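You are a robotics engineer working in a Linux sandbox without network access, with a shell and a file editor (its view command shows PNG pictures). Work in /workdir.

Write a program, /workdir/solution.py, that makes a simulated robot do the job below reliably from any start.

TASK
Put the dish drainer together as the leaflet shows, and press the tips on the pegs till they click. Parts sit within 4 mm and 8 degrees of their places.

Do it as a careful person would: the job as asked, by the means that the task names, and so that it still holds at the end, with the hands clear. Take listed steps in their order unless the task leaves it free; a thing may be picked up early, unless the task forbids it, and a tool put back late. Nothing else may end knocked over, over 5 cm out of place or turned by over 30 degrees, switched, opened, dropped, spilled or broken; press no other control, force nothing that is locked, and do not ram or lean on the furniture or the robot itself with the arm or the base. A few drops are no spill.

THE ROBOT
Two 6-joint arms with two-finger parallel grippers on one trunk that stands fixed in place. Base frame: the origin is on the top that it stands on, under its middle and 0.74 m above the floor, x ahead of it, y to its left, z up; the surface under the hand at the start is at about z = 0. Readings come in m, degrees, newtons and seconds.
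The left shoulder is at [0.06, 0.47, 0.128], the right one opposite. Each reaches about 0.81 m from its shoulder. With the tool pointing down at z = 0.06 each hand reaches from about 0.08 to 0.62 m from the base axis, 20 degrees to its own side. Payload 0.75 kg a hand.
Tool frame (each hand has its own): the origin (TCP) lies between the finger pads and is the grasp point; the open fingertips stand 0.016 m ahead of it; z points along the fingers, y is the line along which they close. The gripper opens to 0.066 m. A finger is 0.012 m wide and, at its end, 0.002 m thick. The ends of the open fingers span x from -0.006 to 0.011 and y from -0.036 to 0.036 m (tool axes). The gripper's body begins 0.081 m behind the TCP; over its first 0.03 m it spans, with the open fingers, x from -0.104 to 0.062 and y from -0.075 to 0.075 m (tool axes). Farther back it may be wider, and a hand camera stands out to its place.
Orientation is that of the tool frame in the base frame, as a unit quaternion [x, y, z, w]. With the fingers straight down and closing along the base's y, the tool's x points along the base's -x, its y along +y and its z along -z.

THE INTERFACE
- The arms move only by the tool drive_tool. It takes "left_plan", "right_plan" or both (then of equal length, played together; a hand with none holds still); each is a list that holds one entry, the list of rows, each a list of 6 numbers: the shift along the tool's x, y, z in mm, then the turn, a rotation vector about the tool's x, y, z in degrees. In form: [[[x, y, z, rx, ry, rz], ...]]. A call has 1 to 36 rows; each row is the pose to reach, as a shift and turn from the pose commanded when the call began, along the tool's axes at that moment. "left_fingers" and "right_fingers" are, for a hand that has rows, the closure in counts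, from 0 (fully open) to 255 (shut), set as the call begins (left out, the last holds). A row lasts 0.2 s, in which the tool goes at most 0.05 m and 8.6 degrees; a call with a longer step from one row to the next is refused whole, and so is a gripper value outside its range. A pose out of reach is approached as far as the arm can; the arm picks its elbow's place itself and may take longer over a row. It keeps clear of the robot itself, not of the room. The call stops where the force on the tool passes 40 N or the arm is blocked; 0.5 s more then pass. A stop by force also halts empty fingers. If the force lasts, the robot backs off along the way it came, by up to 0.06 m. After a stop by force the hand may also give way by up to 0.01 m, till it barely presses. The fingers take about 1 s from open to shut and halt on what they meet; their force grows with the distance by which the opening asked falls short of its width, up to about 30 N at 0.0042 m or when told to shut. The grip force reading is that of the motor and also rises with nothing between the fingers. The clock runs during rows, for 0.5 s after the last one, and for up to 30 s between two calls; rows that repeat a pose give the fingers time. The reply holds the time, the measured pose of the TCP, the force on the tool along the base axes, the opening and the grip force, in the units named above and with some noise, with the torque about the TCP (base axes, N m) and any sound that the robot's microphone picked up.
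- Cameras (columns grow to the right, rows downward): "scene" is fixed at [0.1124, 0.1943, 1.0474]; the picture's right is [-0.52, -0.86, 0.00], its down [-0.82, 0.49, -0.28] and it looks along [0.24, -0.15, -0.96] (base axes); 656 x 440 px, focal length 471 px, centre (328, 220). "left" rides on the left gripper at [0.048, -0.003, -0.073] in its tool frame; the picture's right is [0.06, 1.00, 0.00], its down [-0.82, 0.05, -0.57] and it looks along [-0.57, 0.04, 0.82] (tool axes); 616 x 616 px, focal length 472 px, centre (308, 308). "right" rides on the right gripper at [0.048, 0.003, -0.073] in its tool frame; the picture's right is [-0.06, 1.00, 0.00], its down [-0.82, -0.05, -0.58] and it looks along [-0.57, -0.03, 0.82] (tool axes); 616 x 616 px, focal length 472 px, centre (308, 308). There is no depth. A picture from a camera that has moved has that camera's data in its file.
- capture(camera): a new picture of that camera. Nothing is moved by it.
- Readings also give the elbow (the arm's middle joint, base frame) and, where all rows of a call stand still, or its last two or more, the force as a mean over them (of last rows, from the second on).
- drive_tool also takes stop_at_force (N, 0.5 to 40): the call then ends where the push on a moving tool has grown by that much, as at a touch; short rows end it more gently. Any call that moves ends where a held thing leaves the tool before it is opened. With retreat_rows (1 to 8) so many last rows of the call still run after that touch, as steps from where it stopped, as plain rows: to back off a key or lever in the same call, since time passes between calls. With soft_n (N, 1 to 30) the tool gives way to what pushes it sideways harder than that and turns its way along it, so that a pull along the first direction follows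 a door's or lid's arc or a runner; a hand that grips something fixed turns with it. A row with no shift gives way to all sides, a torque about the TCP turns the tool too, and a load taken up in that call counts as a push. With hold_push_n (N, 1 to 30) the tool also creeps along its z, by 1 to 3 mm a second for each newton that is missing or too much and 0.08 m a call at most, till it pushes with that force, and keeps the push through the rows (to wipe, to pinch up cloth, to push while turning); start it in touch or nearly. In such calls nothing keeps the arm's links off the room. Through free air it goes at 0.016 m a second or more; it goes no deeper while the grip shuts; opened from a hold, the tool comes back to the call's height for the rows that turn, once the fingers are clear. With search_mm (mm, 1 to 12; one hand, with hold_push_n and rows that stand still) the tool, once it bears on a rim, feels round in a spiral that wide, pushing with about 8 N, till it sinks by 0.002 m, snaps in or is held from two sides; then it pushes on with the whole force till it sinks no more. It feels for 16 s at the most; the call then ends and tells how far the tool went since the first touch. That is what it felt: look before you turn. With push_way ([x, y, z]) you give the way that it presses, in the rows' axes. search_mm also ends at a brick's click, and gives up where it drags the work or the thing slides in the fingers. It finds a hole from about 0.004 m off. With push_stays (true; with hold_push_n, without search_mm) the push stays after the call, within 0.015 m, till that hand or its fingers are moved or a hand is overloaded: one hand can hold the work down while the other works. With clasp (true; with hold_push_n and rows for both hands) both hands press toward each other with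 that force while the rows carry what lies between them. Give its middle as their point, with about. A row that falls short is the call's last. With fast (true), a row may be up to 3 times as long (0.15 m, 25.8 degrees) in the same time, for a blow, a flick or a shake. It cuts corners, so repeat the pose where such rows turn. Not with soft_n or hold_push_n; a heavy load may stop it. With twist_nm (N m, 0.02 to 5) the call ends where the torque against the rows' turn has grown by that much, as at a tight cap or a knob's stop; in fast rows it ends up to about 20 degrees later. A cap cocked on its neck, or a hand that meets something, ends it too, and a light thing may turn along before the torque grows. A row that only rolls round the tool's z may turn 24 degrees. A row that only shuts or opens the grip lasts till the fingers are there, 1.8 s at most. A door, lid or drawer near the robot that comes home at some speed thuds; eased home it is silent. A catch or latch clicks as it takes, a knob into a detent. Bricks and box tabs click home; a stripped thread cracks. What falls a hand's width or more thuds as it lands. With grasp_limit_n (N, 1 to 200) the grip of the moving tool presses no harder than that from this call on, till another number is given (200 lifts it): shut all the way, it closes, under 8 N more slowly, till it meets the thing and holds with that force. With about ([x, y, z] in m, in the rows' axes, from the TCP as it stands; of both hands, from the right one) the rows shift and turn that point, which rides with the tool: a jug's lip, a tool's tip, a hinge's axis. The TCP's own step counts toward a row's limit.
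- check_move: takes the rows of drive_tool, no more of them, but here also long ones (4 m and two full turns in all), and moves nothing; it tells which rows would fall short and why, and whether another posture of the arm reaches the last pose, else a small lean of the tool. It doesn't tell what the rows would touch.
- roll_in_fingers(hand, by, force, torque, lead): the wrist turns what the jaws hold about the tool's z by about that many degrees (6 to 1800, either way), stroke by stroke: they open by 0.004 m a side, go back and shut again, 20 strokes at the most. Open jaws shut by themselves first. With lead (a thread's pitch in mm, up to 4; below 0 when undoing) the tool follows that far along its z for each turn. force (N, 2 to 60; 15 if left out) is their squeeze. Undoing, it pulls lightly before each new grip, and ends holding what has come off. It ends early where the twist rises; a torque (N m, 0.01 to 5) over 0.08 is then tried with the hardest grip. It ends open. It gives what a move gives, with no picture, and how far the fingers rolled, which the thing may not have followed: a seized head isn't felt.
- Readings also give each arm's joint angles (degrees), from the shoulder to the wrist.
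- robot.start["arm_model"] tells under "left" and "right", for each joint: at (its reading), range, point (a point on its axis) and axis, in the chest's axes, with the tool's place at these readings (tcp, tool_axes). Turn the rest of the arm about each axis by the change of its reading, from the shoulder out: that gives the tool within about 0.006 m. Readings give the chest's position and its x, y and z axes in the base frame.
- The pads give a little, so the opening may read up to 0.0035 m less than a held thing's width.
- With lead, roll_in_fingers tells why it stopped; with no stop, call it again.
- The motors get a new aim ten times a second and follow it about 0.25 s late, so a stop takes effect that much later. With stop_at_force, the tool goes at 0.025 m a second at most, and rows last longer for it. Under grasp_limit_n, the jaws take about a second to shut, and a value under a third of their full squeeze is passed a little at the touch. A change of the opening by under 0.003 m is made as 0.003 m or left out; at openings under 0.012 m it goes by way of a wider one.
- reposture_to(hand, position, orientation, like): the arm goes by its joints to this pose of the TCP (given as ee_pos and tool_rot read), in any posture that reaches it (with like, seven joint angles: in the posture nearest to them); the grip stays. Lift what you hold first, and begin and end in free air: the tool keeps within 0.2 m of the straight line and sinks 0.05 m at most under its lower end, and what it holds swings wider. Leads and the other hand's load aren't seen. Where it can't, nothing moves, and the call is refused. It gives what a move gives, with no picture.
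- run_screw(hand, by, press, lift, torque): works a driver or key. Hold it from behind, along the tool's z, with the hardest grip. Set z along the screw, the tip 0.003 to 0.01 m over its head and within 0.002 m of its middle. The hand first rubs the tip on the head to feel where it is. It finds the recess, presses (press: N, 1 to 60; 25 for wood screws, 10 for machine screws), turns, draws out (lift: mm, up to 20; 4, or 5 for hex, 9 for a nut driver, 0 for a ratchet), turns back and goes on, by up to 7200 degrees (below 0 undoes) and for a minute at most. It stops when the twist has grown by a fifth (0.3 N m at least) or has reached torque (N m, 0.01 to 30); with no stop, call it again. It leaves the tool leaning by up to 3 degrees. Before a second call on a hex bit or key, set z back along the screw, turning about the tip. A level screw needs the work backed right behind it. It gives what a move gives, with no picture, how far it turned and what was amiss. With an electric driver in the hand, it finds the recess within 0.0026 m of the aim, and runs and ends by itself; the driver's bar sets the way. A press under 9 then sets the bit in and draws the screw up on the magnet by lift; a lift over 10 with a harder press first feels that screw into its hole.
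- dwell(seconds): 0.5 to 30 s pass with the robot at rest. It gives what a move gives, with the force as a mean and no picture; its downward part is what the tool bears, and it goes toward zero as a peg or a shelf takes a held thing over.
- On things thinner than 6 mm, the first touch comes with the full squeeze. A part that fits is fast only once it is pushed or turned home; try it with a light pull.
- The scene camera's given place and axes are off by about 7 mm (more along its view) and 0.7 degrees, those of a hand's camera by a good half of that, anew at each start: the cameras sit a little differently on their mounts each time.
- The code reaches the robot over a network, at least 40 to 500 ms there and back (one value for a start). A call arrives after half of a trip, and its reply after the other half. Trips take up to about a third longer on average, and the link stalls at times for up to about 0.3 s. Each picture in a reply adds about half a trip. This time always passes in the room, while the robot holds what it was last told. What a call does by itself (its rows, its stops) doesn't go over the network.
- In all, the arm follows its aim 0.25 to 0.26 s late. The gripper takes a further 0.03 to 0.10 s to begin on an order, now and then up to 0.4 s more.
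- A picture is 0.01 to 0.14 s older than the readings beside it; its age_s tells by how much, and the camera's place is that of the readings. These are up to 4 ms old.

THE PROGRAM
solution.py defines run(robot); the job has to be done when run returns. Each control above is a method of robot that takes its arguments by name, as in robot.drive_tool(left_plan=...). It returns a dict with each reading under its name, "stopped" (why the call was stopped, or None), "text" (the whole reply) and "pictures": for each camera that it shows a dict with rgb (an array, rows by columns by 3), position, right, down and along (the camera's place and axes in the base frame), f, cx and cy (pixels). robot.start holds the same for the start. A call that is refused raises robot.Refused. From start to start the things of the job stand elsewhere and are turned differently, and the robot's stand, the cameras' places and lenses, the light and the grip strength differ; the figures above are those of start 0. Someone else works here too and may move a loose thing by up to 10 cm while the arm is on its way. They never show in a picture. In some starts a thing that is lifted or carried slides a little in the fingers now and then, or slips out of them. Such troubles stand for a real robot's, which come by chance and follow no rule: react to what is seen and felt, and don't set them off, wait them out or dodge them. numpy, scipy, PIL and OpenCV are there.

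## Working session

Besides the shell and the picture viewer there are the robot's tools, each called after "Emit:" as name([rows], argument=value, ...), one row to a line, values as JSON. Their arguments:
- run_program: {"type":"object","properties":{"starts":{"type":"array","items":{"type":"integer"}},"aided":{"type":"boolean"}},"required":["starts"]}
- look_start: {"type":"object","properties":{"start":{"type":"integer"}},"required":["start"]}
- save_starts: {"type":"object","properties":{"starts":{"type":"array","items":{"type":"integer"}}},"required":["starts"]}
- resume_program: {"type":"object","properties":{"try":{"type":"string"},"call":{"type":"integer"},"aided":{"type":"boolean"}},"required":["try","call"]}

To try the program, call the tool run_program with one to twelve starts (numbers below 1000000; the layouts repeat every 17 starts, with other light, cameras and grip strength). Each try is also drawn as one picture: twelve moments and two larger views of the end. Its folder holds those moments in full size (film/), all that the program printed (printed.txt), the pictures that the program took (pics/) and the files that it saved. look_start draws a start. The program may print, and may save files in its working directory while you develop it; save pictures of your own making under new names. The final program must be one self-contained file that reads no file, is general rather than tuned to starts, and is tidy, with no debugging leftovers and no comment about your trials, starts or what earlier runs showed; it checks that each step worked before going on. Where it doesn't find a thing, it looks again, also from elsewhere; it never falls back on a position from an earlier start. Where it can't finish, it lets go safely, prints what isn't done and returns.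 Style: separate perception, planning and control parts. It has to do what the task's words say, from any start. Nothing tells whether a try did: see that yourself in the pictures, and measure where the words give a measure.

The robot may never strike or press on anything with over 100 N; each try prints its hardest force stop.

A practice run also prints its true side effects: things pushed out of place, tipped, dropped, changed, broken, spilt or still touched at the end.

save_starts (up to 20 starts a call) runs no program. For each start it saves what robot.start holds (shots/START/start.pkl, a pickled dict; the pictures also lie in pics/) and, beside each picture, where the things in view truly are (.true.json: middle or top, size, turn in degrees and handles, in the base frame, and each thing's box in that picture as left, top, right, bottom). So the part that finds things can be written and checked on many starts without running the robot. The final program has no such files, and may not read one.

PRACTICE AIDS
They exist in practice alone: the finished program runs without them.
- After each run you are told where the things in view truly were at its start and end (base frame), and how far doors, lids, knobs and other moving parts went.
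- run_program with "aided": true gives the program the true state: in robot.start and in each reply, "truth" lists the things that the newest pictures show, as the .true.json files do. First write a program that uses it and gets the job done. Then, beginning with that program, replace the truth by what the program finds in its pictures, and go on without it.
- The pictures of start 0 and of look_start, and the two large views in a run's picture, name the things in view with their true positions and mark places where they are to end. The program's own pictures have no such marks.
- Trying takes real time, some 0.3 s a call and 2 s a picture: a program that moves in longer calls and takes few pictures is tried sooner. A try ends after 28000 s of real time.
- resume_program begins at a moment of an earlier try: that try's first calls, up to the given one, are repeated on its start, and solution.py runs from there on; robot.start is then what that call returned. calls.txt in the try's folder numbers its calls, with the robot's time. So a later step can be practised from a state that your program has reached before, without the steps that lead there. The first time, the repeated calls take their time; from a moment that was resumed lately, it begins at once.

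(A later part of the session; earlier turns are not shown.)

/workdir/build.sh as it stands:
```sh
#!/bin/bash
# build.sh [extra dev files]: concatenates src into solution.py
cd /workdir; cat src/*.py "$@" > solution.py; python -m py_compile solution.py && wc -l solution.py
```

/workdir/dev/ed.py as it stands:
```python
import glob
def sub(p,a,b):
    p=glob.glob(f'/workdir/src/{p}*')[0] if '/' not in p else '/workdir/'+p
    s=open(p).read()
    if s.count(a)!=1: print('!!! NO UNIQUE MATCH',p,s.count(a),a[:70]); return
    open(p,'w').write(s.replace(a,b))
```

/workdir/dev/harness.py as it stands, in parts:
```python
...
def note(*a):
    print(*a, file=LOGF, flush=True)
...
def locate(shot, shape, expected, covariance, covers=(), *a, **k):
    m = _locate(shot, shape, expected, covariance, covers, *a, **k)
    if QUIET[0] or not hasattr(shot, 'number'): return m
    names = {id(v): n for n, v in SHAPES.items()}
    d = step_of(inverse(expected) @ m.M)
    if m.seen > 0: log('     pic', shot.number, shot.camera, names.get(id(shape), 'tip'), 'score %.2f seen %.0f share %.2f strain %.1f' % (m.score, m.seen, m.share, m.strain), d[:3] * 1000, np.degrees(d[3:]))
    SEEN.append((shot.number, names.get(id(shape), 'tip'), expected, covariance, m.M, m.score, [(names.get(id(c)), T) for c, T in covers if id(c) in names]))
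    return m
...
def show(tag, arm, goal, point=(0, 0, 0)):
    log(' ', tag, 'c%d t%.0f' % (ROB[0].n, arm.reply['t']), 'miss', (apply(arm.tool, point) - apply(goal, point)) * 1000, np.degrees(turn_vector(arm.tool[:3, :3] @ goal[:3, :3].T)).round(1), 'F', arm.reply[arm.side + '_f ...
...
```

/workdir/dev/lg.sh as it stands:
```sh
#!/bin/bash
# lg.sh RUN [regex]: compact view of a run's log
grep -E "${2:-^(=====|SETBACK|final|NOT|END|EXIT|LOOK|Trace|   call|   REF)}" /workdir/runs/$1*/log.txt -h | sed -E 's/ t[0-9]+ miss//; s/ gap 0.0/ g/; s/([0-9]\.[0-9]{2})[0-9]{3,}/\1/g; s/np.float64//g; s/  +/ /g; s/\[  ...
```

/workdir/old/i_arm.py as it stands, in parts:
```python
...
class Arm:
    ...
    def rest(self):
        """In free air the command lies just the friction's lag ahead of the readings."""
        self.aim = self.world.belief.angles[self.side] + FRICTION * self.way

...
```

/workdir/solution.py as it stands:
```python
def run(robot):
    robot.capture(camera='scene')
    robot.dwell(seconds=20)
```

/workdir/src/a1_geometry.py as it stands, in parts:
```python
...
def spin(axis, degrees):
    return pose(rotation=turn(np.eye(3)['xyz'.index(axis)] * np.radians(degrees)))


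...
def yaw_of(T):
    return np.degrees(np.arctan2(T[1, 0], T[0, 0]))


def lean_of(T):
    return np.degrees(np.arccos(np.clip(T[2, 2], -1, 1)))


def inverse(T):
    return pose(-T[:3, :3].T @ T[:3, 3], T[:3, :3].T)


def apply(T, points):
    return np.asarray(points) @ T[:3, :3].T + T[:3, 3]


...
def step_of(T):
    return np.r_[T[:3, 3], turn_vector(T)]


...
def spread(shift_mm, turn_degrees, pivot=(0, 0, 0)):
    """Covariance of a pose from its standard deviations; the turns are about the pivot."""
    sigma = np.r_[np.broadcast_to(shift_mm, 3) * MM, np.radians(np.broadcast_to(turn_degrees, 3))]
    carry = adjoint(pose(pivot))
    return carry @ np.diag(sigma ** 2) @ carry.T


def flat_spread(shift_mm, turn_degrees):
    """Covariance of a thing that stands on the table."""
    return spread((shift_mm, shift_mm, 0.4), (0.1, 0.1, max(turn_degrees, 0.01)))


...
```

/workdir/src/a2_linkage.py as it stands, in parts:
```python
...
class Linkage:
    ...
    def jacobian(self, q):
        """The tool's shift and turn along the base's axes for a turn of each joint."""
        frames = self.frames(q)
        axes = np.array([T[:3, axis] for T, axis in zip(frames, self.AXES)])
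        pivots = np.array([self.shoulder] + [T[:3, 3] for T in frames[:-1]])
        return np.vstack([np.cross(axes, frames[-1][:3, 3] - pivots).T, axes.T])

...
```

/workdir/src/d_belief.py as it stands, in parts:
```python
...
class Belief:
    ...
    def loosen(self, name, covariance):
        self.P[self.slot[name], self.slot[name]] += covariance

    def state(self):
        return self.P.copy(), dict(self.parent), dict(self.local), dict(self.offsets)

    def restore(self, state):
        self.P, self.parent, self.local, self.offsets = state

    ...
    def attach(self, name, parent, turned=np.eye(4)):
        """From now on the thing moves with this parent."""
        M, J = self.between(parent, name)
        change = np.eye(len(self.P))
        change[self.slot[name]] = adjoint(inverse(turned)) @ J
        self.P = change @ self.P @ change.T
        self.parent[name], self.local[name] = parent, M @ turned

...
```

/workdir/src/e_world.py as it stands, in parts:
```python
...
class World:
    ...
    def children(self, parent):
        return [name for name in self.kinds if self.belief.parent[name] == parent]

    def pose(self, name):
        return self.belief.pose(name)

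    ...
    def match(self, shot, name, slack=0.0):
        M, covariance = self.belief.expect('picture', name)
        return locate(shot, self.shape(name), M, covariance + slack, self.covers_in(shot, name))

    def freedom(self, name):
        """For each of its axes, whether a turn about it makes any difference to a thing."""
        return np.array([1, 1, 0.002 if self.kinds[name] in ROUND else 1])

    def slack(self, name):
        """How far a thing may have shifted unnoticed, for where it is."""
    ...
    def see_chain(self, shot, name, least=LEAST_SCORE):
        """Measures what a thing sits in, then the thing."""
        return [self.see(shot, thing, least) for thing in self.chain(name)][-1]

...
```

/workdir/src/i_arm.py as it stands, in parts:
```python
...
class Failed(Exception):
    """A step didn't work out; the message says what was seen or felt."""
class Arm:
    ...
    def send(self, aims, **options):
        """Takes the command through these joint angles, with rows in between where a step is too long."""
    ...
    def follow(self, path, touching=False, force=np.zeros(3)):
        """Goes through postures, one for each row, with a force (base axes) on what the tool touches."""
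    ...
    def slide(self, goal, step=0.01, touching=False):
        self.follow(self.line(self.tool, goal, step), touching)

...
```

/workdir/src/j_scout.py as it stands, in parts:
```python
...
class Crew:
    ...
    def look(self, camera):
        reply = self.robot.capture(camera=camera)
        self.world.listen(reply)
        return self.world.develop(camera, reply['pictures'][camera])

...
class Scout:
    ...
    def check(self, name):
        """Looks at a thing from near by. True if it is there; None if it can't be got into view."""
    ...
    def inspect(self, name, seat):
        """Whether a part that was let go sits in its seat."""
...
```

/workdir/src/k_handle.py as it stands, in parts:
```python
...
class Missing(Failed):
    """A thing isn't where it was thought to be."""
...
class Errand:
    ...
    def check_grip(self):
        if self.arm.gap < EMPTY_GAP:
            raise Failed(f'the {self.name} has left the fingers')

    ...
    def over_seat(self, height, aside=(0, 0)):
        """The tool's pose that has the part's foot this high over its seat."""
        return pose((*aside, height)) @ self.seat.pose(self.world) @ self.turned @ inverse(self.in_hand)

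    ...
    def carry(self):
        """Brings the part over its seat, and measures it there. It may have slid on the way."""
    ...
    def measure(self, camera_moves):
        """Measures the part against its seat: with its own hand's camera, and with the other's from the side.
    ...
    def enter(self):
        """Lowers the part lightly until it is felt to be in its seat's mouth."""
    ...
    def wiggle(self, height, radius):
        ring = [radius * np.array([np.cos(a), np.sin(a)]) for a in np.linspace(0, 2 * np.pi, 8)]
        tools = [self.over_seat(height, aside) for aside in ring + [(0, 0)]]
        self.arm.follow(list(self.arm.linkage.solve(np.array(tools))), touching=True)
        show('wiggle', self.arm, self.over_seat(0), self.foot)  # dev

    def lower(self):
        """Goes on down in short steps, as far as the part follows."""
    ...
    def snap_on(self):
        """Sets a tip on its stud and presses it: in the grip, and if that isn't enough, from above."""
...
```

```bash
cd /workdir/dev && cat > c1.py <<'EOF'
from ed import sub
# --- seats pin their parts
sub('e_', '''        if parent is None and lean_of(self.pose(name)) < 1:
            return flat_spread(6, 3 * turning[2])
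        return spread(1.5 if parent else 4, 2.5 * turning)

    def play(self, name, parent):
        """How far a part that was just let go may be from its seat."""
        if parent is None:
            return spread(3, 4 * self.freedom(name))
        return spread((0.8, 0.8, 0.5) if name in ('cup', 'divider') else 0.4, 1.8 * self.freedom(name), (0, 0, 0.01))

    def misfit(self, name, local):
        """How far a part is from a pose on its parent: its middle in m, and in degrees."""
        T, middle = inverse(local) @ self.belief.local[name], SHAPES[self.kinds[name]].middle
''', '''        if parent is None:
            return flat_spread(6, 3 * turning[2]) if lean_of(self.pose(name)) < 1 else spread(4, 4 * turning)
        return spread((1.0, 0.8, 0.3) if name in ('cup', 'divider') else (0.4, 0.4, 0.1), 1.8 * turning, (0, 0, 0.01))

    def set_down(self, name, parent, local):
        """Notes that a part was let go in a seat."""
        self.belief.put(name, parent, local, np.zeros((6, 6)))
        self.belief.loosen(name, self.slack(name))

    def misfit(self, name, place):
        """How far a part is from a pose in the room: its middle in m, and in degrees."""
        T, middle = inverse(place) @ self.pose(name), SHAPES[self.kinds[name]].middle
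''')
sub('e_', '''        before = self.match(shot, name).score
        self.belief.attach(name, None, spin('z', 180))
        if self.match(shot, name).score < before:
            self.belief.attach(name, None, spin('z', 180))
''', '''        fits = []
        for degrees in (0, 180):
            before = self.belief.state()
            self.belief.attach(name, None, spin('z', degrees))
            fits.append(sum(self.see(shot, thing) or 0 for thing in [name] + self.children(name)))
            self.belief.restore(before)
        if fits[1] > fits[0] + 0.03:
            self.belief.attach(name, None, spin('z', 180))
''')
# --- hints use the refined pose
sub('f_', '''        T[:, :3, 3] += np.tile(places, (len(yaws), 1))
        return T
''', '''        T[:, :3, 3] += np.tile(places, (len(yaws), 1))
        return T

    def behind(self, T, eye):
        """The resting pose that looks from the eye as the pose T does."""
        ray = apply(T, SHAPES[self.kind].middle) - eye
        place = eye + ray * (self.middle[2] - eye[2]) / ray[2]
        return self.at([place], np.radians([yaw_of(T @ inverse(self.pose))]))[0]
''')
sub('f_', '''        found.append((locate(shot, shape, back @ T, about_middle @ near @ about_middle.T, covers, 1), T))
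''', '''        match = locate(shot, shape, back @ T, about_middle @ near @ about_middle.T, covers, 1)
        found.append((match, rest.behind(camera @ match.M, camera[:3, 3])))
''')
sub('f_', '''    shape, grain, back = SHAPES[rest.kind], GRAIN[rest.kind], inverse(world.pose('picture'))
    places =''', '''    shape, grain, camera = SHAPES[rest.kind], GRAIN[rest.kind], world.pose('picture')
    back = inverse(camera)
    places =''')
# --- friction and sag
sub('i_', '''FRICTION = np.radians([0.28, 0.6, 0.43, 0.12, 0.13, 0.25])  # how far each joint trails its aim
''', '''FRICTION = np.radians([0.27, 0.21, 0.46, 0.1, 0.09, 0.29])  # how far each joint trails its aim
LOAD_FRICTION = np.array([0, 0.39, 0, 0, 0, 0])  # and how much farther, as a share of its sag
''')
sub('i_', '''[[0, 0, 0], [0.9, 0.55, 0], [0, 0.63, 0.1], [0, 0, 0.6], [0, 0, 0.3], [0, 0, 0]]''', '''[[0, 0, 0], [0.92, 0.69, 0.2], [0, 0.55, 0], [0, 0, 0.55], [0, 0, 0.41], [0, 0, 0]]''')
sub('i_', '''    def aim_for(self, q):
        frames = self.linkage.frames(q)
        levers = np.cross(UP, [frames[k][:3, 0] for k in (1, 2, 5)])
        sag = (SAG * (levers @ self.linkage.jacobian(q)[3:]).T).sum(1)
        return q - self.world.belief.offsets[self.side] - sag + self.bias
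''', '''    def sag(self, q):
        frames = self.linkage.frames(q)
        levers = np.cross(UP, [frames[k][:3, 0] for k in (1, 2, 5)])
        return (SAG * (levers @ self.linkage.jacobian(q)[3:]).T).sum(1)

    def friction(self, q):
        return FRICTION + LOAD_FRICTION * np.abs(self.sag(q))

    def aim_for(self, q):
        return q - self.world.belief.offsets[self.side] - self.sag(q) + self.bias
''')
sub('i_', '''    def follow(self, path, touching=False, force=np.zeros(3)):
        """Goes through postures, one for each row, with a force (base axes) on what the tool touches."""
        start, way, aims = self.joints, np.zeros(6), []
        wind = self.linkage.jacobian(start)[:3].T @ force / STIFFNESS
''', '''    def follow(self, path, touching=False):
        """Goes through postures, one for each row. In free air, it learns from where it ends."""
        start, way, aims = self.joints, np.zeros(6), []
''')
sub('i_', 'aims.append(self.aim_for(q) + wind + FRICTION * way)', 'aims.append(self.aim_for(q) + self.friction(q) * way)')
sub('i_', 'aims[-1] - FRICTION * way - path[-1]', 'aims[-1] - self.friction(path[-1]) * way - path[-1]')
sub('i_', '''        wind = self.linkage.jacobian(q)[:3].T @ force / STIFFNESS
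        self.send([self.aim_for(q) + wind + FRICTION * np.tanh(wind / FRICTION)] * 2)
''', '''        wind, friction = self.linkage.jacobian(q)[:3].T @ force / STIFFNESS, self.friction(q)
        self.send([self.aim_for(q) + wind + friction * np.tanh(wind / friction)] * 2)
''')
# --- inspection
sub('j_', '''        seen = [world.see_chain(self.crew.look(side), name) for side in SIDES]
        for _ in range(3):
            shift, angle = world.misfit(name, seat.local)
            note('final', name, seen, '%.1f mm %.1f deg' % (shift * 1000, angle), step_of(inverse(seat.local) @ world.belief.local[name])[:3] * 1000)  # dev
            if any(score and score > SURE_SCORE for score in seen) and shift < 0.0035 and angle < 6:
                return True
            world.belief.loosen(name, world.slack(name))
            if not self.check(name):
                raise Missing(name)
            seen = [1.0]
        return False
''', '''        seen = [world.see_chain(self.crew.look(side), name) or 0 for side in SIDES]
        note('final', name, seen, '%.1f mm %.1f deg' % tuple(np.array(world.misfit(name, seat.pose(world))) * [1000, 1]))  # dev
        if max(seen) > SURE_SCORE and seat.holds(world, name):
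            return True
        world.belief.loosen(name, spread(3, 6 * world.freedom(name)))
        if not sum(bool(self.check(name)) for _ in range(2)):
            raise Missing(name)
        note('final', name, '%.1f mm %.1f deg' % tuple(np.array(world.misfit(name, seat.pose(world))) * [1000, 1]))  # dev
        return seat.holds(world, name)
''')
sub('h_', '''        return world.pose(self.parent) @ self.local

''', '''        return world.pose(self.parent) @ self.local

    def holds(self, world, name):
        shift, degrees = world.misfit(name, self.pose(world))
        return shift < 0.004 and degrees < 7

''')
# --- errand
sub('k_', '''        self.carry()
        if self.seat.parent is None:
            self.lower()
            self.release()
        elif self.kind == 'tip':
            self.snap_on()
        else:
            self.enter()
            self.lower()
            self.release()
''', '''        self.carry()
        if self.seat.parent is None:
            self.lower()
            self.release()
        elif self.kind == 'tip':
            self.snap_on()
        else:
            self.enter()
            self.lower()
            self.check_foot()
            self.release()
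''')
sub('k_', '''        """Hovers just over the seat's mouth. Every other time that it missed, it measures anew."""
        if attempt % 2 == 0 and (attempt or self.kind == 'tip'):
            self.arm.slide(self.over_seat(self.seat.depth + 0.008), 0.006)
            if not self.measure(camera_moves=attempt == 4):
''', '''        """Hovers just over the seat's mouth. After a miss, it measures anew."""
        if attempt or self.kind == 'tip':
            self.arm.slide(self.over_seat(self.seat.depth + 0.008), 0.006)
            if not self.measure(camera_moves=attempt % 3 == 2):
''')
sub('k_', '''            for radius in (0.0015, 0.003):
                if self.height > rim - 0.0038:
                    self.wiggle(rim - 0.007, radius)
''', '''            if self.height > rim - 0.0038:
                self.wiggle(rim - 0.006)
''')
sub('k_', '''    def wiggle(self, height, radius):
        ring = [radius * np.array(''', '''    def wiggle(self, height):
        ring = [0.0015 * np.array(''')
sub('k_', 'self.wiggle(max(self.height - 0.008, -0.004), 0.0015)', 'self.wiggle(max(self.height - 0.008, -0.004))')
sub('k_', '''    def release(self):
        self.check_grip()
''', '''    def check_foot(self):
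        """A part that has swung in the fingers may have gone down beside its seat."""
        self.measure(camera_moves=False)
        miss = self.arm.miss(self.over_seat(0), self.foot)
        show('foot', self.arm, self.over_seat(0), self.foot)  # dev
        if np.linalg.norm(miss[:2]) > 0.005 or miss[2] > 0.006:
            raise Failed(f'the {self.name} is not down in its seat')

    def release(self):
        self.check_grip()
''')
sub('k_', '''        self.note_seated()
        self.arm.slide(self.arm.tool @ pose((0, 0, -BACK_OFF)))

    def note_seated(self):
        parent = self.seat.parent
        self.world.add(self.name, self.kind, parent, self.seat.local @ self.turned, self.world.play(self.name, parent))
''', '''        self.world.set_down(self.name, self.seat.parent, self.seat.local @ self.turned)
        self.arm.slide(self.arm.tool @ pose((0, 0, -BACK_OFF)))
''')
sub('k_', '''            raise Failed(f"the {self.name} doesn't click")
        self.note_seated()
''', '''            raise Failed(f"the {self.name} doesn't click")
        self.world.set_down(self.name, self.seat.parent, self.seat.local)
''')
sub('k_', '''            self.belief.loosen(name, world.slack(name) / (9 if name == self.name else 16))''', '''            self.belief.loosen(name, world.slack(name) / (9 if self.belief.parent[name] else 16))''')
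sub('k_', 'self.belief.loosen(self.seat.parent, world.slack(self.seat.parent) / 4)', 'self.belief.loosen(self.seat.parent, world.slack(self.seat.parent) / 2)')
sub('l_', '''                if done.seat is seat and self.scout.inspect(done.name, seat):''', '''                if done.seat is seat and (kind == 'tip' or self.scout.inspect(done.name, seat)):''')
EOF
PYTHONPATH=. python c1.py; cd .. && ./build.sh dev/harness.py
```

```text
2351 solution.py
```

Emit:
run_program(starts=[3,11,12,13,14,16,17,18,19,23])

```text
start 3: the program ran to its end; ended at 741 s after 425 calls; force stops 0; side effects: none; picture: runs/021_start3/film.png
truly, at the start (base frame, m): drainer base middle [0.302, -0.012, 0.017], turned -90.0 degrees; tall plate hoop middle [0.342, 0.349, 0.072], turned -109.0 degrees; tall plate hoop middle [0.316, 0.274, 0.072], turned -109.0 degrees; low plate hoop middle [0.355, 0.387, 0.054], turned -109.0 degrees; low plate hoop middle [0.329, 0.312, 0.054], turned -109.0 degrees; glass peg middle [0.504, -0.176, 0.077], turned -88.0 degrees; glass peg middle [0.506, -0.221, 0.077], turned -88.0 degrees; glass peg middle [0.508, -0.266, 0.077], turned -88.0 degrees; cutlery cup middle [0.214, -0.391, 0.045], turned 32.0 degrees; cup divider middle [0.51, -0.315, 0.074], turned -88.0 degrees; peg tip middle [0.417, -0.386, 0.011], turned 167.0 degrees; peg tip middle [0.379, -0.5, 0.011], turned -91.0 degrees; peg tip middle [0.37, -0.232, 0.011], turned -178.0 degrees; peg holder middle [0.507, -0.251, 0.021], turned -88.0 degrees; drainer leaflet middle [0.597, 0.099, 0.133], turned -99.0 degrees; hoop holder middle [0.335, 0.331, 0.021], turned -109.0 degrees
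truly, at the end (base frame, m): drainer base middle [0.302, -0.012, 0.017], turned -90.0 degrees; tall plate hoop middle [0.301, 0.113, 0.068], turned -90.0 degrees; tall plate hoop middle [0.301, 0.079, 0.068], turned -89.0 degrees; low plate hoop middle [0.301, 0.047, 0.05], turned -89.0 degrees; low plate hoop middle [0.302, 0.013, 0.05], turned -90.0 degrees; glass peg middle [0.247, -0.122, 0.073], turned -30.0 degrees; glass peg middle [0.351, -0.043, 0.073], turned -90.0 degrees; glass peg middle [0.252, -0.042, 0.073], turned -58.0 degrees; cutlery cup middle [0.34, -0.117, 0.059], turned 91.0 degrees; cup divider middle [0.34, -0.117, 0.074], turned -89.0 degrees; peg tip middle [0.351, -0.043, 0.133], turned 136.0 degrees; peg tip middle [0.252, -0.042, 0.133], turned -42.0 degrees; peg tip middle [0.247, -0.122, 0.133], turned -163.0 degrees; hoop holder middle [0.333, 0.331, 0.021], turned -109.0 degrees; peg holder middle [0.505, -0.253, 0.021], turned -87.0 degrees; carbon cartridge middle [0.4, -0.795, 0.056], turned -90.0 degrees
Setback: the right arm stopped: out of reach.

start 11: the program ran to its end; ended at 784 s after 446 calls; force stops 0; side effects: none; picture: runs/021_start11/film.png
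truly, at the start (base frame, m): drainer base middle [0.253, 0.029, 0.017], turned -13.0 degrees; tall plate hoop middle [0.461, 0.297, 0.072], turned -100.0 degrees; tall plate hoop middle [0.447, 0.218, 0.072], turned -100.0 degrees; low plate hoop middle [0.468, 0.336, 0.054], turned -100.0 degrees; low plate hoop middle [0.454, 0.258, 0.054], turned -100.0 degrees; glass peg middle [0.449, -0.185, 0.077], turned -83.0 degrees; glass peg middle [0.455, -0.229, 0.077], turned -83.0 degrees; glass peg middle [0.46, -0.274, 0.077], turned -83.0 degrees; cutlery cup middle [0.196, -0.167, 0.045], turned 129.0 degrees; cup divider middle [0.466, -0.323, 0.074], turned -83.0 degrees; peg tip middle [0.356, -0.366, 0.011], turned 65.0 degrees; peg tip middle [0.486, 0.061, 0.011], turned -48.0 degrees; peg tip middle [0.47, -0.042, 0.011], turned -168.0 degrees; peg holder middle [0.459, -0.259, 0.021], turned -83.0 degrees; hoop holder middle [0.458, 0.277, 0.021], turned -100.0 degrees; drainer leaflet middle [0.664, 0.105, 0.133], turned -89.0 degrees
truly, at the end (base frame, m): drainer base middle [0.253, 0.029, 0.017], turned -13.0 degrees; tall plate hoop middle [0.134, 0.057, 0.068], turned 167.0 degrees; tall plate hoop middle [0.164, 0.05, 0.068], turned 167.0 degrees; low plate hoop middle [0.196, 0.043, 0.05], turned 167.0 degrees; low plate hoop middle [0.228, 0.035, 0.05], turned 167.0 degrees; glass peg middle [0.348, -0.05, 0.073], turned -73.0 degrees; glass peg middle [0.271, -0.026, 0.073], turned -59.0 degrees; glass peg middle [0.294, 0.071, 0.073], turned -43.0 degrees; cutlery cup middle [0.364, 0.043, 0.059], turned 168.0 degrees; cup divider middle [0.365, 0.043, 0.074], turned 168.0 degrees; peg tip middle [0.348, -0.05, 0.133], turned 39.0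 degrees; peg tip middle [0.294, 0.071, 0.133], turned -91.0 degrees; peg tip middle [0.271, -0.026, 0.133], turned -121.0 degrees; hoop holder middle [0.457, 0.277, 0.021], turned -100.0 degrees; carbon cartridge middle [0.4, -0.745, 0.056], turned -90.0 degrees; peg holder middle [0.457, -0.26, 0.021], turned -83.0 degrees
Setback: the tip 2 isn't where it was.

start 12: the program ran to its end; ended at 333 s after 180 calls; force stops 0; side effects: none; picture: runs/021_start12/film.png
truly, at the start (base frame, m): drainer base middle [0.369, 0.048, 0.017], turned 85.0 degrees; tall plate hoop middle [0.282, 0.35, 0.072], turned -77.0 degrees; tall plate hoop middle [0.3, 0.273, 0.072], turned -77.0 degrees; low plate hoop middle [0.291, 0.312, 0.054], turned -77.0 degrees; glass peg middle [0.437, -0.176, 0.077], turned -92.0 degrees; glass peg middle [0.435, -0.221, 0.077], turned -92.0 degrees; glass peg middle [0.433, -0.266, 0.077], turned -92.0 degrees; cutlery cup middle [0.444, -0.44, 0.045], turned -7.0 degrees; cup divider middle [0.431, -0.315, 0.074], turned -92.0 degrees; peg tip middle [0.656, -0.241, 0.011], turned 179.0 degrees; peg tip middle [0.296, -0.42, 0.011], turned 91.0 degrees; peg tip middle [0.243, -0.38, 0.011], turned -120.0 degrees; sediment cartridge middle [0.38, -0.815, 0.056], turned -90.0 degrees; carbon cartridge middle [0.4, -0.745, 0.056], turned -90.0 degrees; mineral cartridge middle [0.36, -0.885, 0.056], turned -90.0 degrees; drainer leaflet middle [0.648, 0.043, 0.133], turned -87.0 degrees
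truly, at the end (base frame, m): drainer base middle [0.369, 0.048, 0.017], turned 85.0 degrees; tall plate hoop middle [0.357, -0.077, 0.068], turned -95.0 degrees; tall plate hoop middle [0.36, -0.044, 0.068], turned 85.0 degrees; low plate hoop middle [0.363, -0.011, 0.05], turned -95.0 degrees; low plate hoop middle [0.367, 0.022, 0.05], turned -95.0 degrees; glass peg middle [0.437, -0.176, 0.077], turned -92.0 degrees; glass peg middle [0.435, -0.221, 0.077], turned -92.0 degrees; glass peg middle [0.433, -0.266, 0.077], turned -92.0 degrees; cutlery cup middle [0.444, -0.44, 0.045], turned -7.0 degrees; cup divider middle [0.431, -0.315, 0.074], turned -92.0 degrees; peg tip middle [0.656, -0.241, 0.011], turned 179.0 degrees; peg tip middle [0.296, -0.42, 0.011], turned 91.0 degrees; drainer leaflet middle [0.648, 0.043, 0.133], turned -87.0 degrees; peg holder middle [0.434, -0.251, 0.021], turned -92.0 degrees; hoop holder middle [0.286, 0.331, 0.021], turned -77.0 degrees
Setback: no hand can bring a cup to its place.
Setback: no hand can bring a cup to its place.
Setback: no hand can bring a cup to its place.
Setback: no hand can bring a cup to its place.
Setback: no hand can bring a cup to its place.
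Setback: no hand can bring a cup to its place.
Setback: no hand can bring a cup to its place.
Setback: no hand can bring a cup to its place.
Not finished: a cup couldn't be fitted

start 13: the program ran to its end; ended at 686 s after 420 calls; force stops 0; side effects: none; picture: runs/021_start13/film.png
truly, at the start (base frame, m): drainer base middle [0.223, 0.057, 0.017], turned -90.0 degrees; tall plate hoop middle [0.303, 0.354, 0.072], turned -120.0 degrees; tall plate hoop middle [0.263, 0.285, 0.072], turned -120.0 degrees; low plate hoop middle [0.283, 0.319, 0.054], turned -120.0 degrees; glass peg middle [0.295, -0.177, 0.077], turned -53.0 degrees; glass peg middle [0.322, -0.213, 0.077], turned -53.0 degrees; glass peg middle [0.349, -0.249, 0.077], turned -53.0 degrees; cutlery cup middle [0.285, -0.47, 0.045], turned -84.0 degrees; cup divider middle [0.379, -0.288, 0.074], turned -53.0 degrees; peg tip middle [0.213, -0.189, 0.011], turned 1.0 degrees; peg tip middle [0.387, -0.028, 0.011], turned -101.0 degrees; peg tip middle [0.27, -0.378, 0.011], turned 69.0 degrees; drainer leaflet middle [0.535, 0.113, 0.133], turned -89.0 degrees; peg holder middle [0.34, -0.237, 0.021], turned -53.0 degrees; hoop holder middle [0.293, 0.337, 0.021], turned -120.0 degrees
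truly, at the end (base frame, m): drainer base middle [0.223, 0.057, 0.017], turned -90.0 degrees; tall plate hoop middle [0.222, 0.182, 0.068], turned -90.0 degrees; tall plate hoop middle [0.222, 0.149, 0.068], turned -90.0 degrees; low plate hoop middle [0.223, 0.116, 0.05], turned -90.0 degrees; low plate hoop middle [0.223, 0.083, 0.05], turned -90.0 degrees; glass peg middle [0.173, 0.027, 0.073], turned -59.0 degrees; glass peg middle [0.168, -0.053, 0.073], turned -30.0 degrees; glass peg middle [0.273, 0.028, 0.073], turned -59.0 degrees; cutlery cup middle [0.261, -0.047, 0.059], turned -89.0 degrees; cup divider middle [0.262, -0.047, 0.074], turned 91.0 degrees; peg tip middle [0.173, 0.027, 0.133], turned 17.0 degrees; peg tip middle [0.168, -0.053, 0.133], turned -92.0 degrees; peg tip middle [0.273, 0.028, 0.133], turned 113.0 degrees; hoop holder middle [0.292, 0.337, 0.021], turned -120.0 degrees; peg holder middle [0.337, -0.238, 0.021], turned -53.0 degrees; sediment cartridge middle [0.28, -0.815, 0.056], turned -90.0 degrees

start 14: the program ran to its end; ended at 844 s after 442 calls; force stops 0; side effects: none; picture: runs/021_start14/film.png
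truly, at the start (base frame, m): drainer base middle [0.312, 0.019, 0.017], turned 15.0 degrees; tall plate hoop middle [0.224, 0.33, 0.072], turned -67.0 degrees; tall plate hoop middle [0.255, 0.256, 0.072], turned -67.0 degrees; low plate hoop middle [0.209, 0.367, 0.054], turned -67.0 degrees; low plate hoop middle [0.24, 0.293, 0.054], turned -67.0 degrees; glass peg middle [0.376, -0.215, 0.077], turned -96.0 degrees; glass peg middle [0.371, -0.26, 0.077], turned -96.0 degrees; glass peg middle [0.367, -0.305, 0.077], turned -96.0 degrees; cutlery cup middle [0.131, -0.241, 0.045], turned -118.0 degrees; cup divider middle [0.362, -0.353, 0.074], turned -96.0 degrees; peg tip middle [0.283, -0.207, 0.011], turned -34.0 degrees; peg tip middle [0.1, -0.339, 0.011], turned 100.0 degrees; peg tip middle [0.588, -0.286, 0.011], turned -14.0 degrees; peg holder middle [0.369, -0.29, 0.021], turned -96.0 degrees; drainer leaflet middle [0.625, -0.025, 0.133], turned -90.0 degrees; hoop holder middle [0.232, 0.311, 0.021], turned -67.0 degrees
truly, at the end (base frame, m): drainer base middle [0.312, 0.019, 0.017], turned 15.0 degrees; tall plate hoop middle [0.224, -0.005, 0.068], turned 15.0 degrees; tall plate hoop middle [0.193, -0.013, 0.068], turned -165.0 degrees; low plate hoop middle [0.287, 0.012, 0.05], turned -165.0 degrees; low plate hoop middle [0.256, 0.004, 0.05], turned -165.0 degrees; glass peg middle [0.354, -0.021, 0.073], turned -75.0 degrees; glass peg middle [0.433, -0.005, 0.073], turned -75.0 degrees; glass peg middle [0.328, 0.076, 0.073], turned -89.0 degrees; cutlery cup middle [0.403, 0.084, 0.059], turned 16.0 degrees; cup divider middle [0.403, 0.084, 0.074], turned -163.0 degrees; peg tip middle [0.433, -0.005, 0.133], turned -63.0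 degrees; peg tip middle [0.354, -0.021, 0.133], turned -135.0 degrees; peg tip middle [0.328, 0.076, 0.133], turned 15.0 degrees; peg holder middle [0.366, -0.291, 0.021], turned -95.0 degrees; hoop holder middle [0.232, 0.312, 0.021], turned -67.0 degrees

start 16: the program ran to its end; ended at 718 s after 440 calls; force stops 0; side effects: none; picture: runs/021_start16/film.png
truly, at the start (base frame, m): drainer base middle [0.225, 0.026, 0.017], turned -98.0 degrees; tall plate hoop middle [0.417, 0.334, 0.072], turned -127.0 degrees; tall plate hoop middle [0.369, 0.27, 0.072], turned -127.0 degrees; low plate hoop middle [0.441, 0.366, 0.054], turned -127.0 degrees; low plate hoop middle [0.393, 0.302, 0.054], turned -127.0 degrees; glass peg middle [0.44, -0.165, 0.077], turned -90.0 degrees; glass peg middle [0.44, -0.21, 0.077], turned -90.0 degrees; glass peg middle [0.44, -0.255, 0.077], turned -90.0 degrees; cutlery cup middle [0.395, -0.406, 0.045], turned -63.0 degrees; cup divider middle [0.44, -0.304, 0.074], turned -90.0 degrees; peg tip middle [0.516, -0.295, 0.011], turned 75.0 degrees; peg tip middle [0.304, -0.23, 0.011], turned -19.0 degrees; peg tip middle [0.405, 0.049, 0.011], turned -24.0 degrees; peg holder middle [0.44, -0.24, 0.021], turned -90.0 degrees; hoop holder middle [0.405, 0.318, 0.021], turned -127.0 degrees; drainer leaflet middle [0.625, 0.016, 0.133], turned -89.0 degrees
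truly, at the end (base frame, m): drainer base middle [0.225, 0.026, 0.017], turned -98.0 degrees; tall plate hoop middle [0.238, 0.117, 0.068], turned -98.0 degrees; tall plate hoop middle [0.243, 0.15, 0.068], turned -98.0 degrees; low plate hoop middle [0.229, 0.052, 0.05], turned -98.0 degrees; low plate hoop middle [0.234, 0.085, 0.05], turned -99.0 degrees; glass peg middle [0.27, -0.01, 0.073], turned -83.0 degrees; glass peg middle [0.171, 0.003, 0.073], turned -68.0 degrees; glass peg middle [0.155, -0.075, 0.073], turned -53.0 degrees; cutlery cup middle [0.248, -0.083, 0.059], turned -98.0 degrees; cup divider middle [0.248, -0.082, 0.074], turned -98.0 degrees; peg tip middle [0.27, -0.01, 0.133], turned 97.0 degrees; peg tip middle [0.155, -0.075, 0.133], turned 18.0 degrees; peg tip middle [0.171, 0.003, 0.133], turned -46.0 degrees; hoop holder middle [0.403, 0.319, 0.021], turned -127.0 degrees; carbon cartridge middle [0.4, -0.745, 0.056], turned -90.0 degrees; peg holder middle [0.439, -0.241, 0.021], turned -90.0 degrees
Setback: the hoop 2 is not down in its seat.

start 17: the program ran to its end; ended at 999 s after 493 calls; force stops 0; side effects: none; picture: runs/021_start17/film.png
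truly, at the start (base frame, m): drainer base middle [0.345, 0.037, 0.017], turned -157.0 degrees; tall plate hoop middle [0.42, 0.382, 0.072], turned -116.0 degrees; tall plate hoop middle [0.384, 0.31, 0.072], turned -116.0 degrees; low plate hoop middle [0.438, 0.418, 0.054], turned -116.0 degrees; low plate hoop middle [0.402, 0.346, 0.054], turned -116.0 degrees; glass peg middle [0.407, -0.178, 0.077], turned -85.0 degrees; glass peg middle [0.41, -0.223, 0.077], turned -85.0 degrees; glass peg middle [0.414, -0.268, 0.077], turned -85.0 degrees; cutlery cup middle [0.247, -0.42, 0.045], turned 122.0 degrees; cup divider middle [0.418, -0.317, 0.074], turned -85.0 degrees; peg tip middle [0.147, -0.214, 0.011], turned -70.0 degrees; peg tip middle [0.323, -0.193, 0.011], turned 118.0 degrees; peg tip middle [0.53, -0.335, 0.011], turned 127.0 degrees; peg holder middle [0.413, -0.253, 0.021], turned -85.0 degrees; hoop holder middle [0.411, 0.364, 0.021], turned -116.0 degrees; drainer leaflet middle [0.671, 0.061, 0.133], turned -91.0 degrees
truly, at the end (base frame, m): drainer base middle [0.345, 0.037, 0.017], turned -157.0 degrees; tall plate hoop middle [0.429, 0.073, 0.068], turned -157.0 degrees; tall plate hoop middle [0.46, 0.086, 0.068], turned -157.0 degrees; low plate hoop middle [0.369, 0.047, 0.05], turned -158.0 degrees; low plate hoop middle [0.399, 0.059, 0.05], turned -157.0 degrees; glass peg middle [0.337, -0.021, 0.073], turned -52.0 degrees; glass peg middle [0.222, 0.044, 0.073], turned -52.0 degrees; glass peg middle [0.298, 0.071, 0.073], turned -52.0 degrees; cutlery cup middle [0.262, -0.04, 0.059], turned -157.0 degrees; cup divider middle [0.262, -0.04, 0.074], turned -157.0 degrees; peg tip middle [0.222, 0.044, 0.133], turned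 -78.0 degrees; peg tip middle [0.337, -0.021, 0.133], turned 125.0 degrees; peg tip middle [0.298, 0.071, 0.133], turned -160.0 degrees; hoop holder middle [0.41, 0.365, 0.021], turned -117.0 degrees; peg holder middle [0.411, -0.255, 0.021], turned -86.0 degrees; carbon cartridge middle [0.4, -0.745, 0.056], turned -90.0 degrees
Setback: the hoop 2 is not down in its seat.
Setback: the divider is not down in its seat.
Setback: the divider is not down in its seat.
Setback: the tip 2 isn't where it was.

start 18: the program ran to its end; ended at 771 s after 434 calls; force stops 0; side effects: none; picture: runs/021_start18/film.png
truly, at the start (base frame, m): drainer base middle [0.241, 0.068, 0.017], turned 162.0 degrees; tall plate hoop middle [0.453, 0.335, 0.072], turned -89.0 degrees; tall plate hoop middle [0.455, 0.255, 0.072], turned -89.0 degrees; low plate hoop middle [0.452, 0.375, 0.054], turned -89.0 degrees; low plate hoop middle [0.454, 0.295, 0.054], turned -89.0 degrees; glass peg middle [0.487, -0.121, 0.077], turned -91.0 degrees; glass peg middle [0.486, -0.166, 0.077], turned -91.0 degrees; glass peg middle [0.485, -0.211, 0.077], turned -91.0 degrees; cutlery cup middle [0.261, -0.344, 0.045], turned 122.0 degrees; cup divider middle [0.484, -0.26, 0.074], turned -91.0 degrees; peg tip middle [0.41, -0.11, 0.011], turned -75.0 degrees; peg tip middle [0.426, -0.423, 0.011], turned -1.0 degrees; peg holder middle [0.485, -0.196, 0.021], turned -91.0 degrees; drainer leaflet middle [0.648, 0.141, 0.133], turned -84.0 degrees; hoop holder middle [0.453, 0.315, 0.021], turned -89.0 degrees
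truly, at the end (base frame, m): drainer base middle [0.241, 0.068, 0.017], turned 162.0 degrees; tall plate hoop middle [0.36, 0.029, 0.068], turned 162.0 degrees; tall plate hoop middle [0.328, 0.039, 0.068], turned 162.0 degrees; low plate hoop middle [0.297, 0.049, 0.05], turned 162.0 degrees; low plate hoop middle [0.266, 0.06, 0.05], turned 162.0 degrees; glass peg middle [0.197, 0.03, 0.073], turned -33.0 degrees; glass peg middle [0.229, 0.125, 0.073], turned -49.0 degrees; glass peg middle [0.154, 0.155, 0.073], turned -34.0 degrees; cutlery cup middle [0.129, 0.066, 0.059], turned 162.0 degrees; cup divider middle [0.129, 0.066, 0.074], turned -18.0 degrees; peg tip middle [0.229, 0.125, 0.133], turned 12.0 degrees; peg tip middle [0.154, 0.155, 0.133], turned -81.0 degrees; peg tip middle [0.197, 0.03, 0.133], turned 130.0 degrees; hoop holder middle [0.452, 0.315, 0.021], turned -89.0 degrees; carbon cartridge middle [0.4, -0.745, 0.056], turned -90.0 degrees; peg holder middle [0.484, -0.196, 0.021], turned -92.0 degrees

start 19: the program ran to its end; ended at 723 s after 421 calls; force stops 0; side effects: none; picture: runs/021_start19/film.png
truly, at the start (base frame, m): drainer base middle [0.249, 0.063, 0.017], turned 11.0 degrees; tall plate hoop middle [0.327, 0.381, 0.072], turned -96.0 degrees; tall plate hoop middle [0.319, 0.302, 0.072], turned -96.0 degrees; low plate hoop middle [0.332, 0.421, 0.054], turned -96.0 degrees; low plate hoop middle [0.323, 0.341, 0.054], turned -96.0 degrees; glass peg middle [0.457, -0.128, 0.077], turned -90.0 degrees; glass peg middle [0.457, -0.173, 0.077], turned -90.0 degrees; glass peg middle [0.456, -0.218, 0.077], turned -90.0 degrees; cutlery cup middle [0.335, -0.384, 0.045], turned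 -79.0 degrees; cup divider middle [0.456, -0.267, 0.074], turned -90.0 degrees; peg tip middle [0.291, -0.264, 0.011], turned 83.0 degrees; peg tip middle [0.304, -0.137, 0.011], turned -143.0 degrees; peg tip middle [0.317, -0.225, 0.011], turned 72.0 degrees; peg holder middle [0.456, -0.203, 0.021], turned -90.0 degrees; drainer leaflet middle [0.635, 0.102, 0.133], turned -97.0 degrees; hoop holder middle [0.325, 0.361, 0.021], turned -96.0 degrees
truly, at the end (base frame, m): drainer base middle [0.249, 0.063, 0.017], turned 11.0 degrees; tall plate hoop middle [0.125, 0.038, 0.068], turned -169.0 degrees; tall plate hoop middle [0.159, 0.045, 0.068], turned -169.0 degrees; low plate hoop middle [0.224, 0.057, 0.05], turned -169.0 degrees; low plate hoop middle [0.192, 0.051, 0.05], turned -169.0 degrees; glass peg middle [0.289, 0.02, 0.073], turned -64.0 degrees; glass peg middle [0.368, 0.031, 0.073], turned -78.0 degrees; glass peg middle [0.269, 0.118, 0.073], turned -48.0 degrees; cutlery cup middle [0.344, 0.121, 0.059], turned -169.0 degrees; cup divider middle [0.344, 0.122, 0.074], turned -169.0 degrees; peg tip middle [0.368, 0.031, 0.133], turned 138.0 degrees; peg tip middle [0.269, 0.118, 0.133], turned 137.0 degrees; peg tip middle [0.289, 0.02, 0.133], turned 98.0 degrees; hoop holder middle [0.324, 0.362, 0.021], turned -96.0 degrees; carbon cartridge middle [0.4, -0.745, 0.056], turned -90.0 degrees; peg holder middle [0.456, -0.204, 0.021], turned -90.0 degrees

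start 23: the program ran to its end; ended at 741 s after 453 calls; force stops 0; side effects: none; picture: runs/021_start23/film.png
truly, at the start (base frame, m): drainer base middle [0.263, 0.06, 0.017], turned 151.0 degrees; tall plate hoop middle [0.293, 0.362, 0.072], turned -120.0 degrees; tall plate hoop middle [0.253, 0.292, 0.072], turned -120.0 degrees; low plate hoop middle [0.313, 0.396, 0.054], turned -120.0 degrees; low plate hoop middle [0.273, 0.327, 0.054], turned -120.0 degrees; glass peg middle [0.399, -0.164, 0.077], turned -103.0 degrees; glass peg middle [0.388, -0.207, 0.077], turned -103.0 degrees; glass peg middle [0.378, -0.251, 0.077], turned -103.0 degrees; cutlery cup middle [0.469, -0.432, 0.045], turned -70.0 degrees; cup divider middle [0.367, -0.299, 0.074], turned -103.0 degrees; peg tip middle [0.509, -0.012, 0.011], turned -175.0 degrees; peg tip middle [0.574, -0.219, 0.011], turned -6.0 degrees; peg tip middle [0.197, -0.171, 0.011], turned -137.0 degrees; peg holder middle [0.382, -0.236, 0.021], turned -103.0 degrees; hoop holder middle [0.283, 0.344, 0.021], turned -120.0 degrees; drainer leaflet middle [0.647, 0.041, 0.133], turned -89.0 degrees
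truly, at the end (base frame, m): drainer base middle [0.263, 0.06, 0.017], turned 151.0 degrees; tall plate hoop middle [0.372, -0.001, 0.068], turned 151.0 degrees; tall plate hoop middle [0.345, 0.014, 0.068], turned 151.0 degrees; low plate hoop middle [0.315, 0.031, 0.05], turned 151.0 degrees; low plate hoop middle [0.286, 0.048, 0.05], turned 151.0 degrees; glass peg middle [0.212, 0.031, 0.073], turned -74.0 degrees; glass peg middle [0.261, 0.118, 0.073], turned -59.0 degrees; glass peg middle [0.194, 0.162, 0.073], turned -59.0 degrees; cutlery cup middle [0.153, 0.079, 0.059], turned -29.0 degrees; cup divider middle [0.153, 0.079, 0.074], turned -29.0 degrees; peg tip middle [0.193, 0.161, 0.133], turned 51.0 degrees; peg tip middle [0.261, 0.118, 0.133], turned 55.0 degrees; peg tip middle [0.212, 0.031, 0.133], turned -121.0 degrees; hoop holder middle [0.28, 0.346, 0.021], turned -121.0 degrees; peg holder middle [0.381, -0.237, 0.021], turned -103.0 degrees
Setback: the hoop 2 is not down in its seat.
```

```bash
cd /workdir && for s in 3 11 16 17 23; do echo "## $s"; dev/lg.sh 021_start$s/ '^(=====|SETBACK|NOT|END|EXIT|LOOK|Trace|   REF|  [a-z])' 150 2>/dev/null | head -0; grep -E '^(=====|SETBACK|NOT|END|EXIT|LOOK|Trace|   call|   REF|  [a-z])' runs/021_start$s/log.txt | grep -B7 -A3 SETBACK | sed -E 's/ t[0-9]+ miss//; s/ gap 0.0/ g/; s/([0-9]\.[0-9]{2})[0-9]{3,}/\1/g; s/np.float64//g; s/  +/ /g; s/\[ /[/g; s/ \]/]/g' | cut -c1-150; done
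```

```text
## 3
 rel sd [0.37 0.18 0.17] {'base': [None, 0.58], 'cup': [0.57, 0.50]}
 foot c213 [-0.33 1.03 1.45] [0.1 0.1 -0.] F [2.1, 2.9, 11.2] g51
 open c214 [-0.51 0.66 -2.82] [0. 0.2 -0.1] F [1.5, 0.2, 4.2] g601
===== divider right lean 0 cost 0.1
 at c223 [-0.28 0.09 -1.] [0.1 -0.2 0.2] F [2.0, 0.8, 3.7] g221
 closed c224 [-0.78 -0.1 -3.16] [0.1 0.2 0.2] F [-3.0, -1.7, 1.1] g027
 call 229 drive_tool None ["right hand out of reach, approached as far as the arm can: row 5 (row 5: the arm can't take that pose from this posture; s
SETBACK 229 the right arm stopped: out of reach
 rel sd [0.26 0.14 0.25] {'base': [0.61, 0.57], 'cup': [0.70, 0.64], 'divider': [0.65, 0.66]}
 over c239 [-0.52 0.46 2.37] [0.2 -0. 0.] F [8.9, 10.6, 3.6] g027
 tap c240 [0.39 -0.31 -6.86] [-0.2 -0. -0.1] F [0.7, 0.9, 3.4] g027
## 11
 press 8 c360 [-0.02 1.41 3.93] [0.4 0.1 -0.] F [0.7, -1.7, 8.3] g185
 press 12 c361 [0.42 0.81 2.01] [0.4 -0. 0.2] F [1.1, -1.6, 14.8] g185
 call 362 drive_tool None ['heard: snap']
 press 16 c362 [-0.43 1.69 -2.32] [0.8 0.3 0.1] F [-0.5, 0.5, 16.6] g185
 eased c363 [0.12 0.77 -2.14] [0.8 0.3 0.1] F [1.2, -1.0, 0.4] g185
 open c364 [0.58 0.29 -1.76] [0.5 0.2 0.1] F [1.5, -4.3, 1.2] g285
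===== tip 2 right lean 0 cost 2.8
SETBACK 369 the tip 2 isn't where it was
 check tip 2 [0.0, 0.0]
 check tip 2 [0.76]
 check tip 2 [0.69]
## 16
 closed c125 [-0.33 1.31 -0.25] [0.3 -0.1 0.3] F [1.1, -2.1, 5.4] g025
 rel sd [0.79 0.18 0.25] {'base': [None, 0.62], 'hoop 2': [0.57, 0.58]}
 over c136 [0.03 -0.46 2.67] [0.2 0.1 -0.] F [-0.4, 2.6, -0.9] g025
 tap c137 [-0.45 -0. -6.62] [0. 0.1 -0.2] F [1.0, -2.7, 3.1] g025
 down c138 [-0.31 -0.42 -0.39] [-0. 0.1 -0.2] F [0.6, -4.2, 10.7] g023
 rel sd [3.41 1.24 0.88] {'base': [None, 0.62, None, 0.56], 'hoop 2': [0.56, 0.52, 0.63, 0.68]}
 foot c143 [-1. 4.97 -1.12] [2.7 0.8 1.6] F [0.6, -4.2, 10.7] g023
SETBACK 143 the hoop 2 is not down in its seat
 rel sd [0.55 0.26 0.34] {'base': [None, 0.61], 'hoop 2': [0.63, 0.68]}
 over c153 [0.7 0.04 2.92] [0.1 0.1 0.1] F [-2.5, 5.0, -0.8] g023
 tap c154 [0.59 -0.63 -5.56] [0. 0.1 0.] F [0.8, -0.4, 3.7] g023
## 17
 closed c130 [0.43 0.21 -1.67] [0.2 0. 0.2] F [-0.6, -0.3, 4.0] g023
 rel sd [0.23 0.22 0.22] {'base': [0.50, 0.53], 'hoop 2': [0.64, 0.47]}
 over c143 [-0.35 0.52 3.68] [0.3 0.1 0.] F [-1.7, 1.3, -4.7] g023
 tap c144 [-0.38 0.28 -8.94] [-0.2 -0. 0.2] F [0.3, -1.3, 3.2] g023
 down c145 [-0.03 0.84 -0.24] [0. -0.2 0.2] F [-0.3, 1.0, 5.1] g023
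 rel sd [0.48 0.73 0.38] {'base': [None, 0.52], 'hoop 2': [0.62, 0.34]}
 foot c147 [3.55 -5.63 -2.23] [-5.6 -2.5 -1.4] F [-0.3, 1.0, 5.1] g023
SETBACK 147 the hoop 2 is not down in its seat
 rel sd [0.28 0.13 0.22] {'base': [0.60, 0.48, 0.60], 'hoop 2': [0.52, 0.63, 0.58]}
 over c159 [-0.11 0.71 3.69] [0.1 0.1 0.2] F [1.2, -1.2, 0.5] g022
 tap c160 [0.39 0.3 -7.91] [-0. -0. 0.2] F [1.4, -0.3, 3.0] g022
--
 down c246 [0.61 0.62 60.16] [-0.1 -0. -0.1] F [5.9, 13.2, 4.1] g029
 down c247 [-0.15 0.08 39.95] [0. 0. 0.2] F [6.0, 12.6, 1.5] g029
 down c248 [-0.63 -0.62 20.89] [-0.1 0.2 0.1] F [0.1, 3.1, 4.0] g029
 down c249 [-0.41 -0.86 2.31] [-0.2 0.2 0.1] F [0.8, 2.0, 4.5] g029
 down c250 [-0.73 -0.02 0.1] [-0. 0.1 0.1] F [2.5, 4.4, 9.5] g029
 rel sd [2.59 8.25 0.53] {'base': [0.64, 0.58, 0.65, 0.63], 'cup': [0.69, 0.53, 0.71, 0.59], 'divider': [0.57, 0.55, 0.52, 0.50]}
 foot c255 [2.15 4.77 -0.7] [4.1 -1.2 1.4] F [2.5, 4.4, 9.5] g029
SETBACK 255 the divider is not down in its seat
 rel sd [0.19 0.12 0.24] {'base': [0.67, 0.61], 'cup': [0.72, 0.57], 'divider': [0.61, 0.46]}
 over c263 [-0.09 0.29 1.69] [-0.1 0.3 0.1] F [6.7, 14.3, 4.1] g029
 tap c264 [-0.48 -0.16 -8.47] [-0.1 0.1 0.] F [7.8, 14.9, 4.2] g029
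 down c265 [-0.54 -0.49 56.62] [-0.1 0.1 -0.1] F [6.1, 13.7, 3.4] g029
 down c266 [1.6 -0.5 37.96] [-0. -0.3 0.3] F [2.0, 3.7, 3.6] g029
 down c267 [1.11 -0.59 17.5] [-0.2 -0.1 -0.1] F [1.1, 0.3, 3.2] g029
 down c268 [0.77 -0.86 -0.56] [-0.3 -0.1 -0.1] F [1.8, 3.1, 7.8] g029
 rel sd [4.17 5.92 0.59] {'base': [0.65, 0.59, 0.64, 0.58], 'cup': [0.70, 0.52, 0.72, 0.62], 'divider': [0.63, 0.58, 0.50, 0.43]}
 foot c274 [-3.8 4.05 0.39] [2.6 2.2 0.7] F [1.8, 3.1, 7.8] g029
SETBACK 274 the divider is not down in its seat
 rel sd [0.21 0.11 0.25] {'base': [0.64, 0.59, 0.64], 'cup': [0.70, 0.61, 0.67], 'divider': [0.67, 0.57, 0.57]}
 over c285 [-0.33 -0.09 2.57] [-0.1 0.1 0.1] F [1.9, 5.1, -1.8] g029
 tap c286 [0.19 -0.53 -6.68] [0.1 -0.1 0.1] F [7.3, 13.5, 4.4] g029
--
 over c372 [-0.45 -0.96 1.4] [-0.3 -0.1 0.3] F [1.7, 3.2, 3.4] g131
 tap c373 [0.15 0.06 -8.29] [-0. -0.1 0.2] F [1.5, 3.2, 3.8] g131
 down c374 [0.96 1.49 0.11] [0.4 -0.2 0.] F [2.2, 2.9, 8.5] g131
 rel sd [0.14 0.1 0.19] {'base': [0.50, 0.53], 'peg 1': [0.63, 0.51]}
 foot c376 [0.92 0.53 0.35] [-0.3 -0.1 0.1] F [2.2, 2.9, 8.5] g131
 open c377 [0.91 0. 0.33] [-0.3 -0.1 0.] F [-1.7, -2.1, -0.3] g232
===== tip 2 right lean 20 cost 3.3
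SETBACK 384 the tip 2 isn't where it was
 check tip 2 [0.0, 0.0]
 check tip 2 [0.77]
 check tip 2 [0.79]
## 23
 closed c156 [1.28 -0.11 -1.03] [0. -0.1 0.1] F [1.8, 0.4, 5.5] g024
 rel sd [0.32 0.18 0.63] {'base': [0.63, 0.49, 0.64], 'hoop 2': [0.73, 0.50, 0.63]}
 over c168 [-0.08 0.32 1.88] [0.3 0. 0.1] F [5.2, -13.1, 0.3] g024
 tap c169 [0.09 0.05 -6.53] [-0.1 -0.1 0.1] F [0.3, -1.7, 3.9] g024
 down c170 [0.01 0.01 -2.3] [-0. -0.1 0.1] F [0.8, -2.6, 4.4] g024
 rel sd [1.65 0.95 0.53] {'base': [0.53, 0.48, 0.54, 0.45], 'hoop 2': [0.71, 0.42, 0.70, 0.42]}
 foot c175 [9.7 -1.96 2.37] [-1. -7.9 -4.4] F [0.8, -2.6, 4.4] g024
SETBACK 175 the hoop 2 is not down in its seat
 rel sd [0.3 0.58 0.33] {'base': [0.66, 0.53, 0.65], 'hoop 2': [0.57, 0.68, 0.54]}
 rel sd [0.21 0.15 0.22] {'base': [0.59, 0.49, 0.59], 'hoop 2': [0.68, 0.56, 0.56]}
 over c196 [-0.42 0.29 3.22] [0.1 0. 0.] F [5.4, -10.7, -0.3] g024
```

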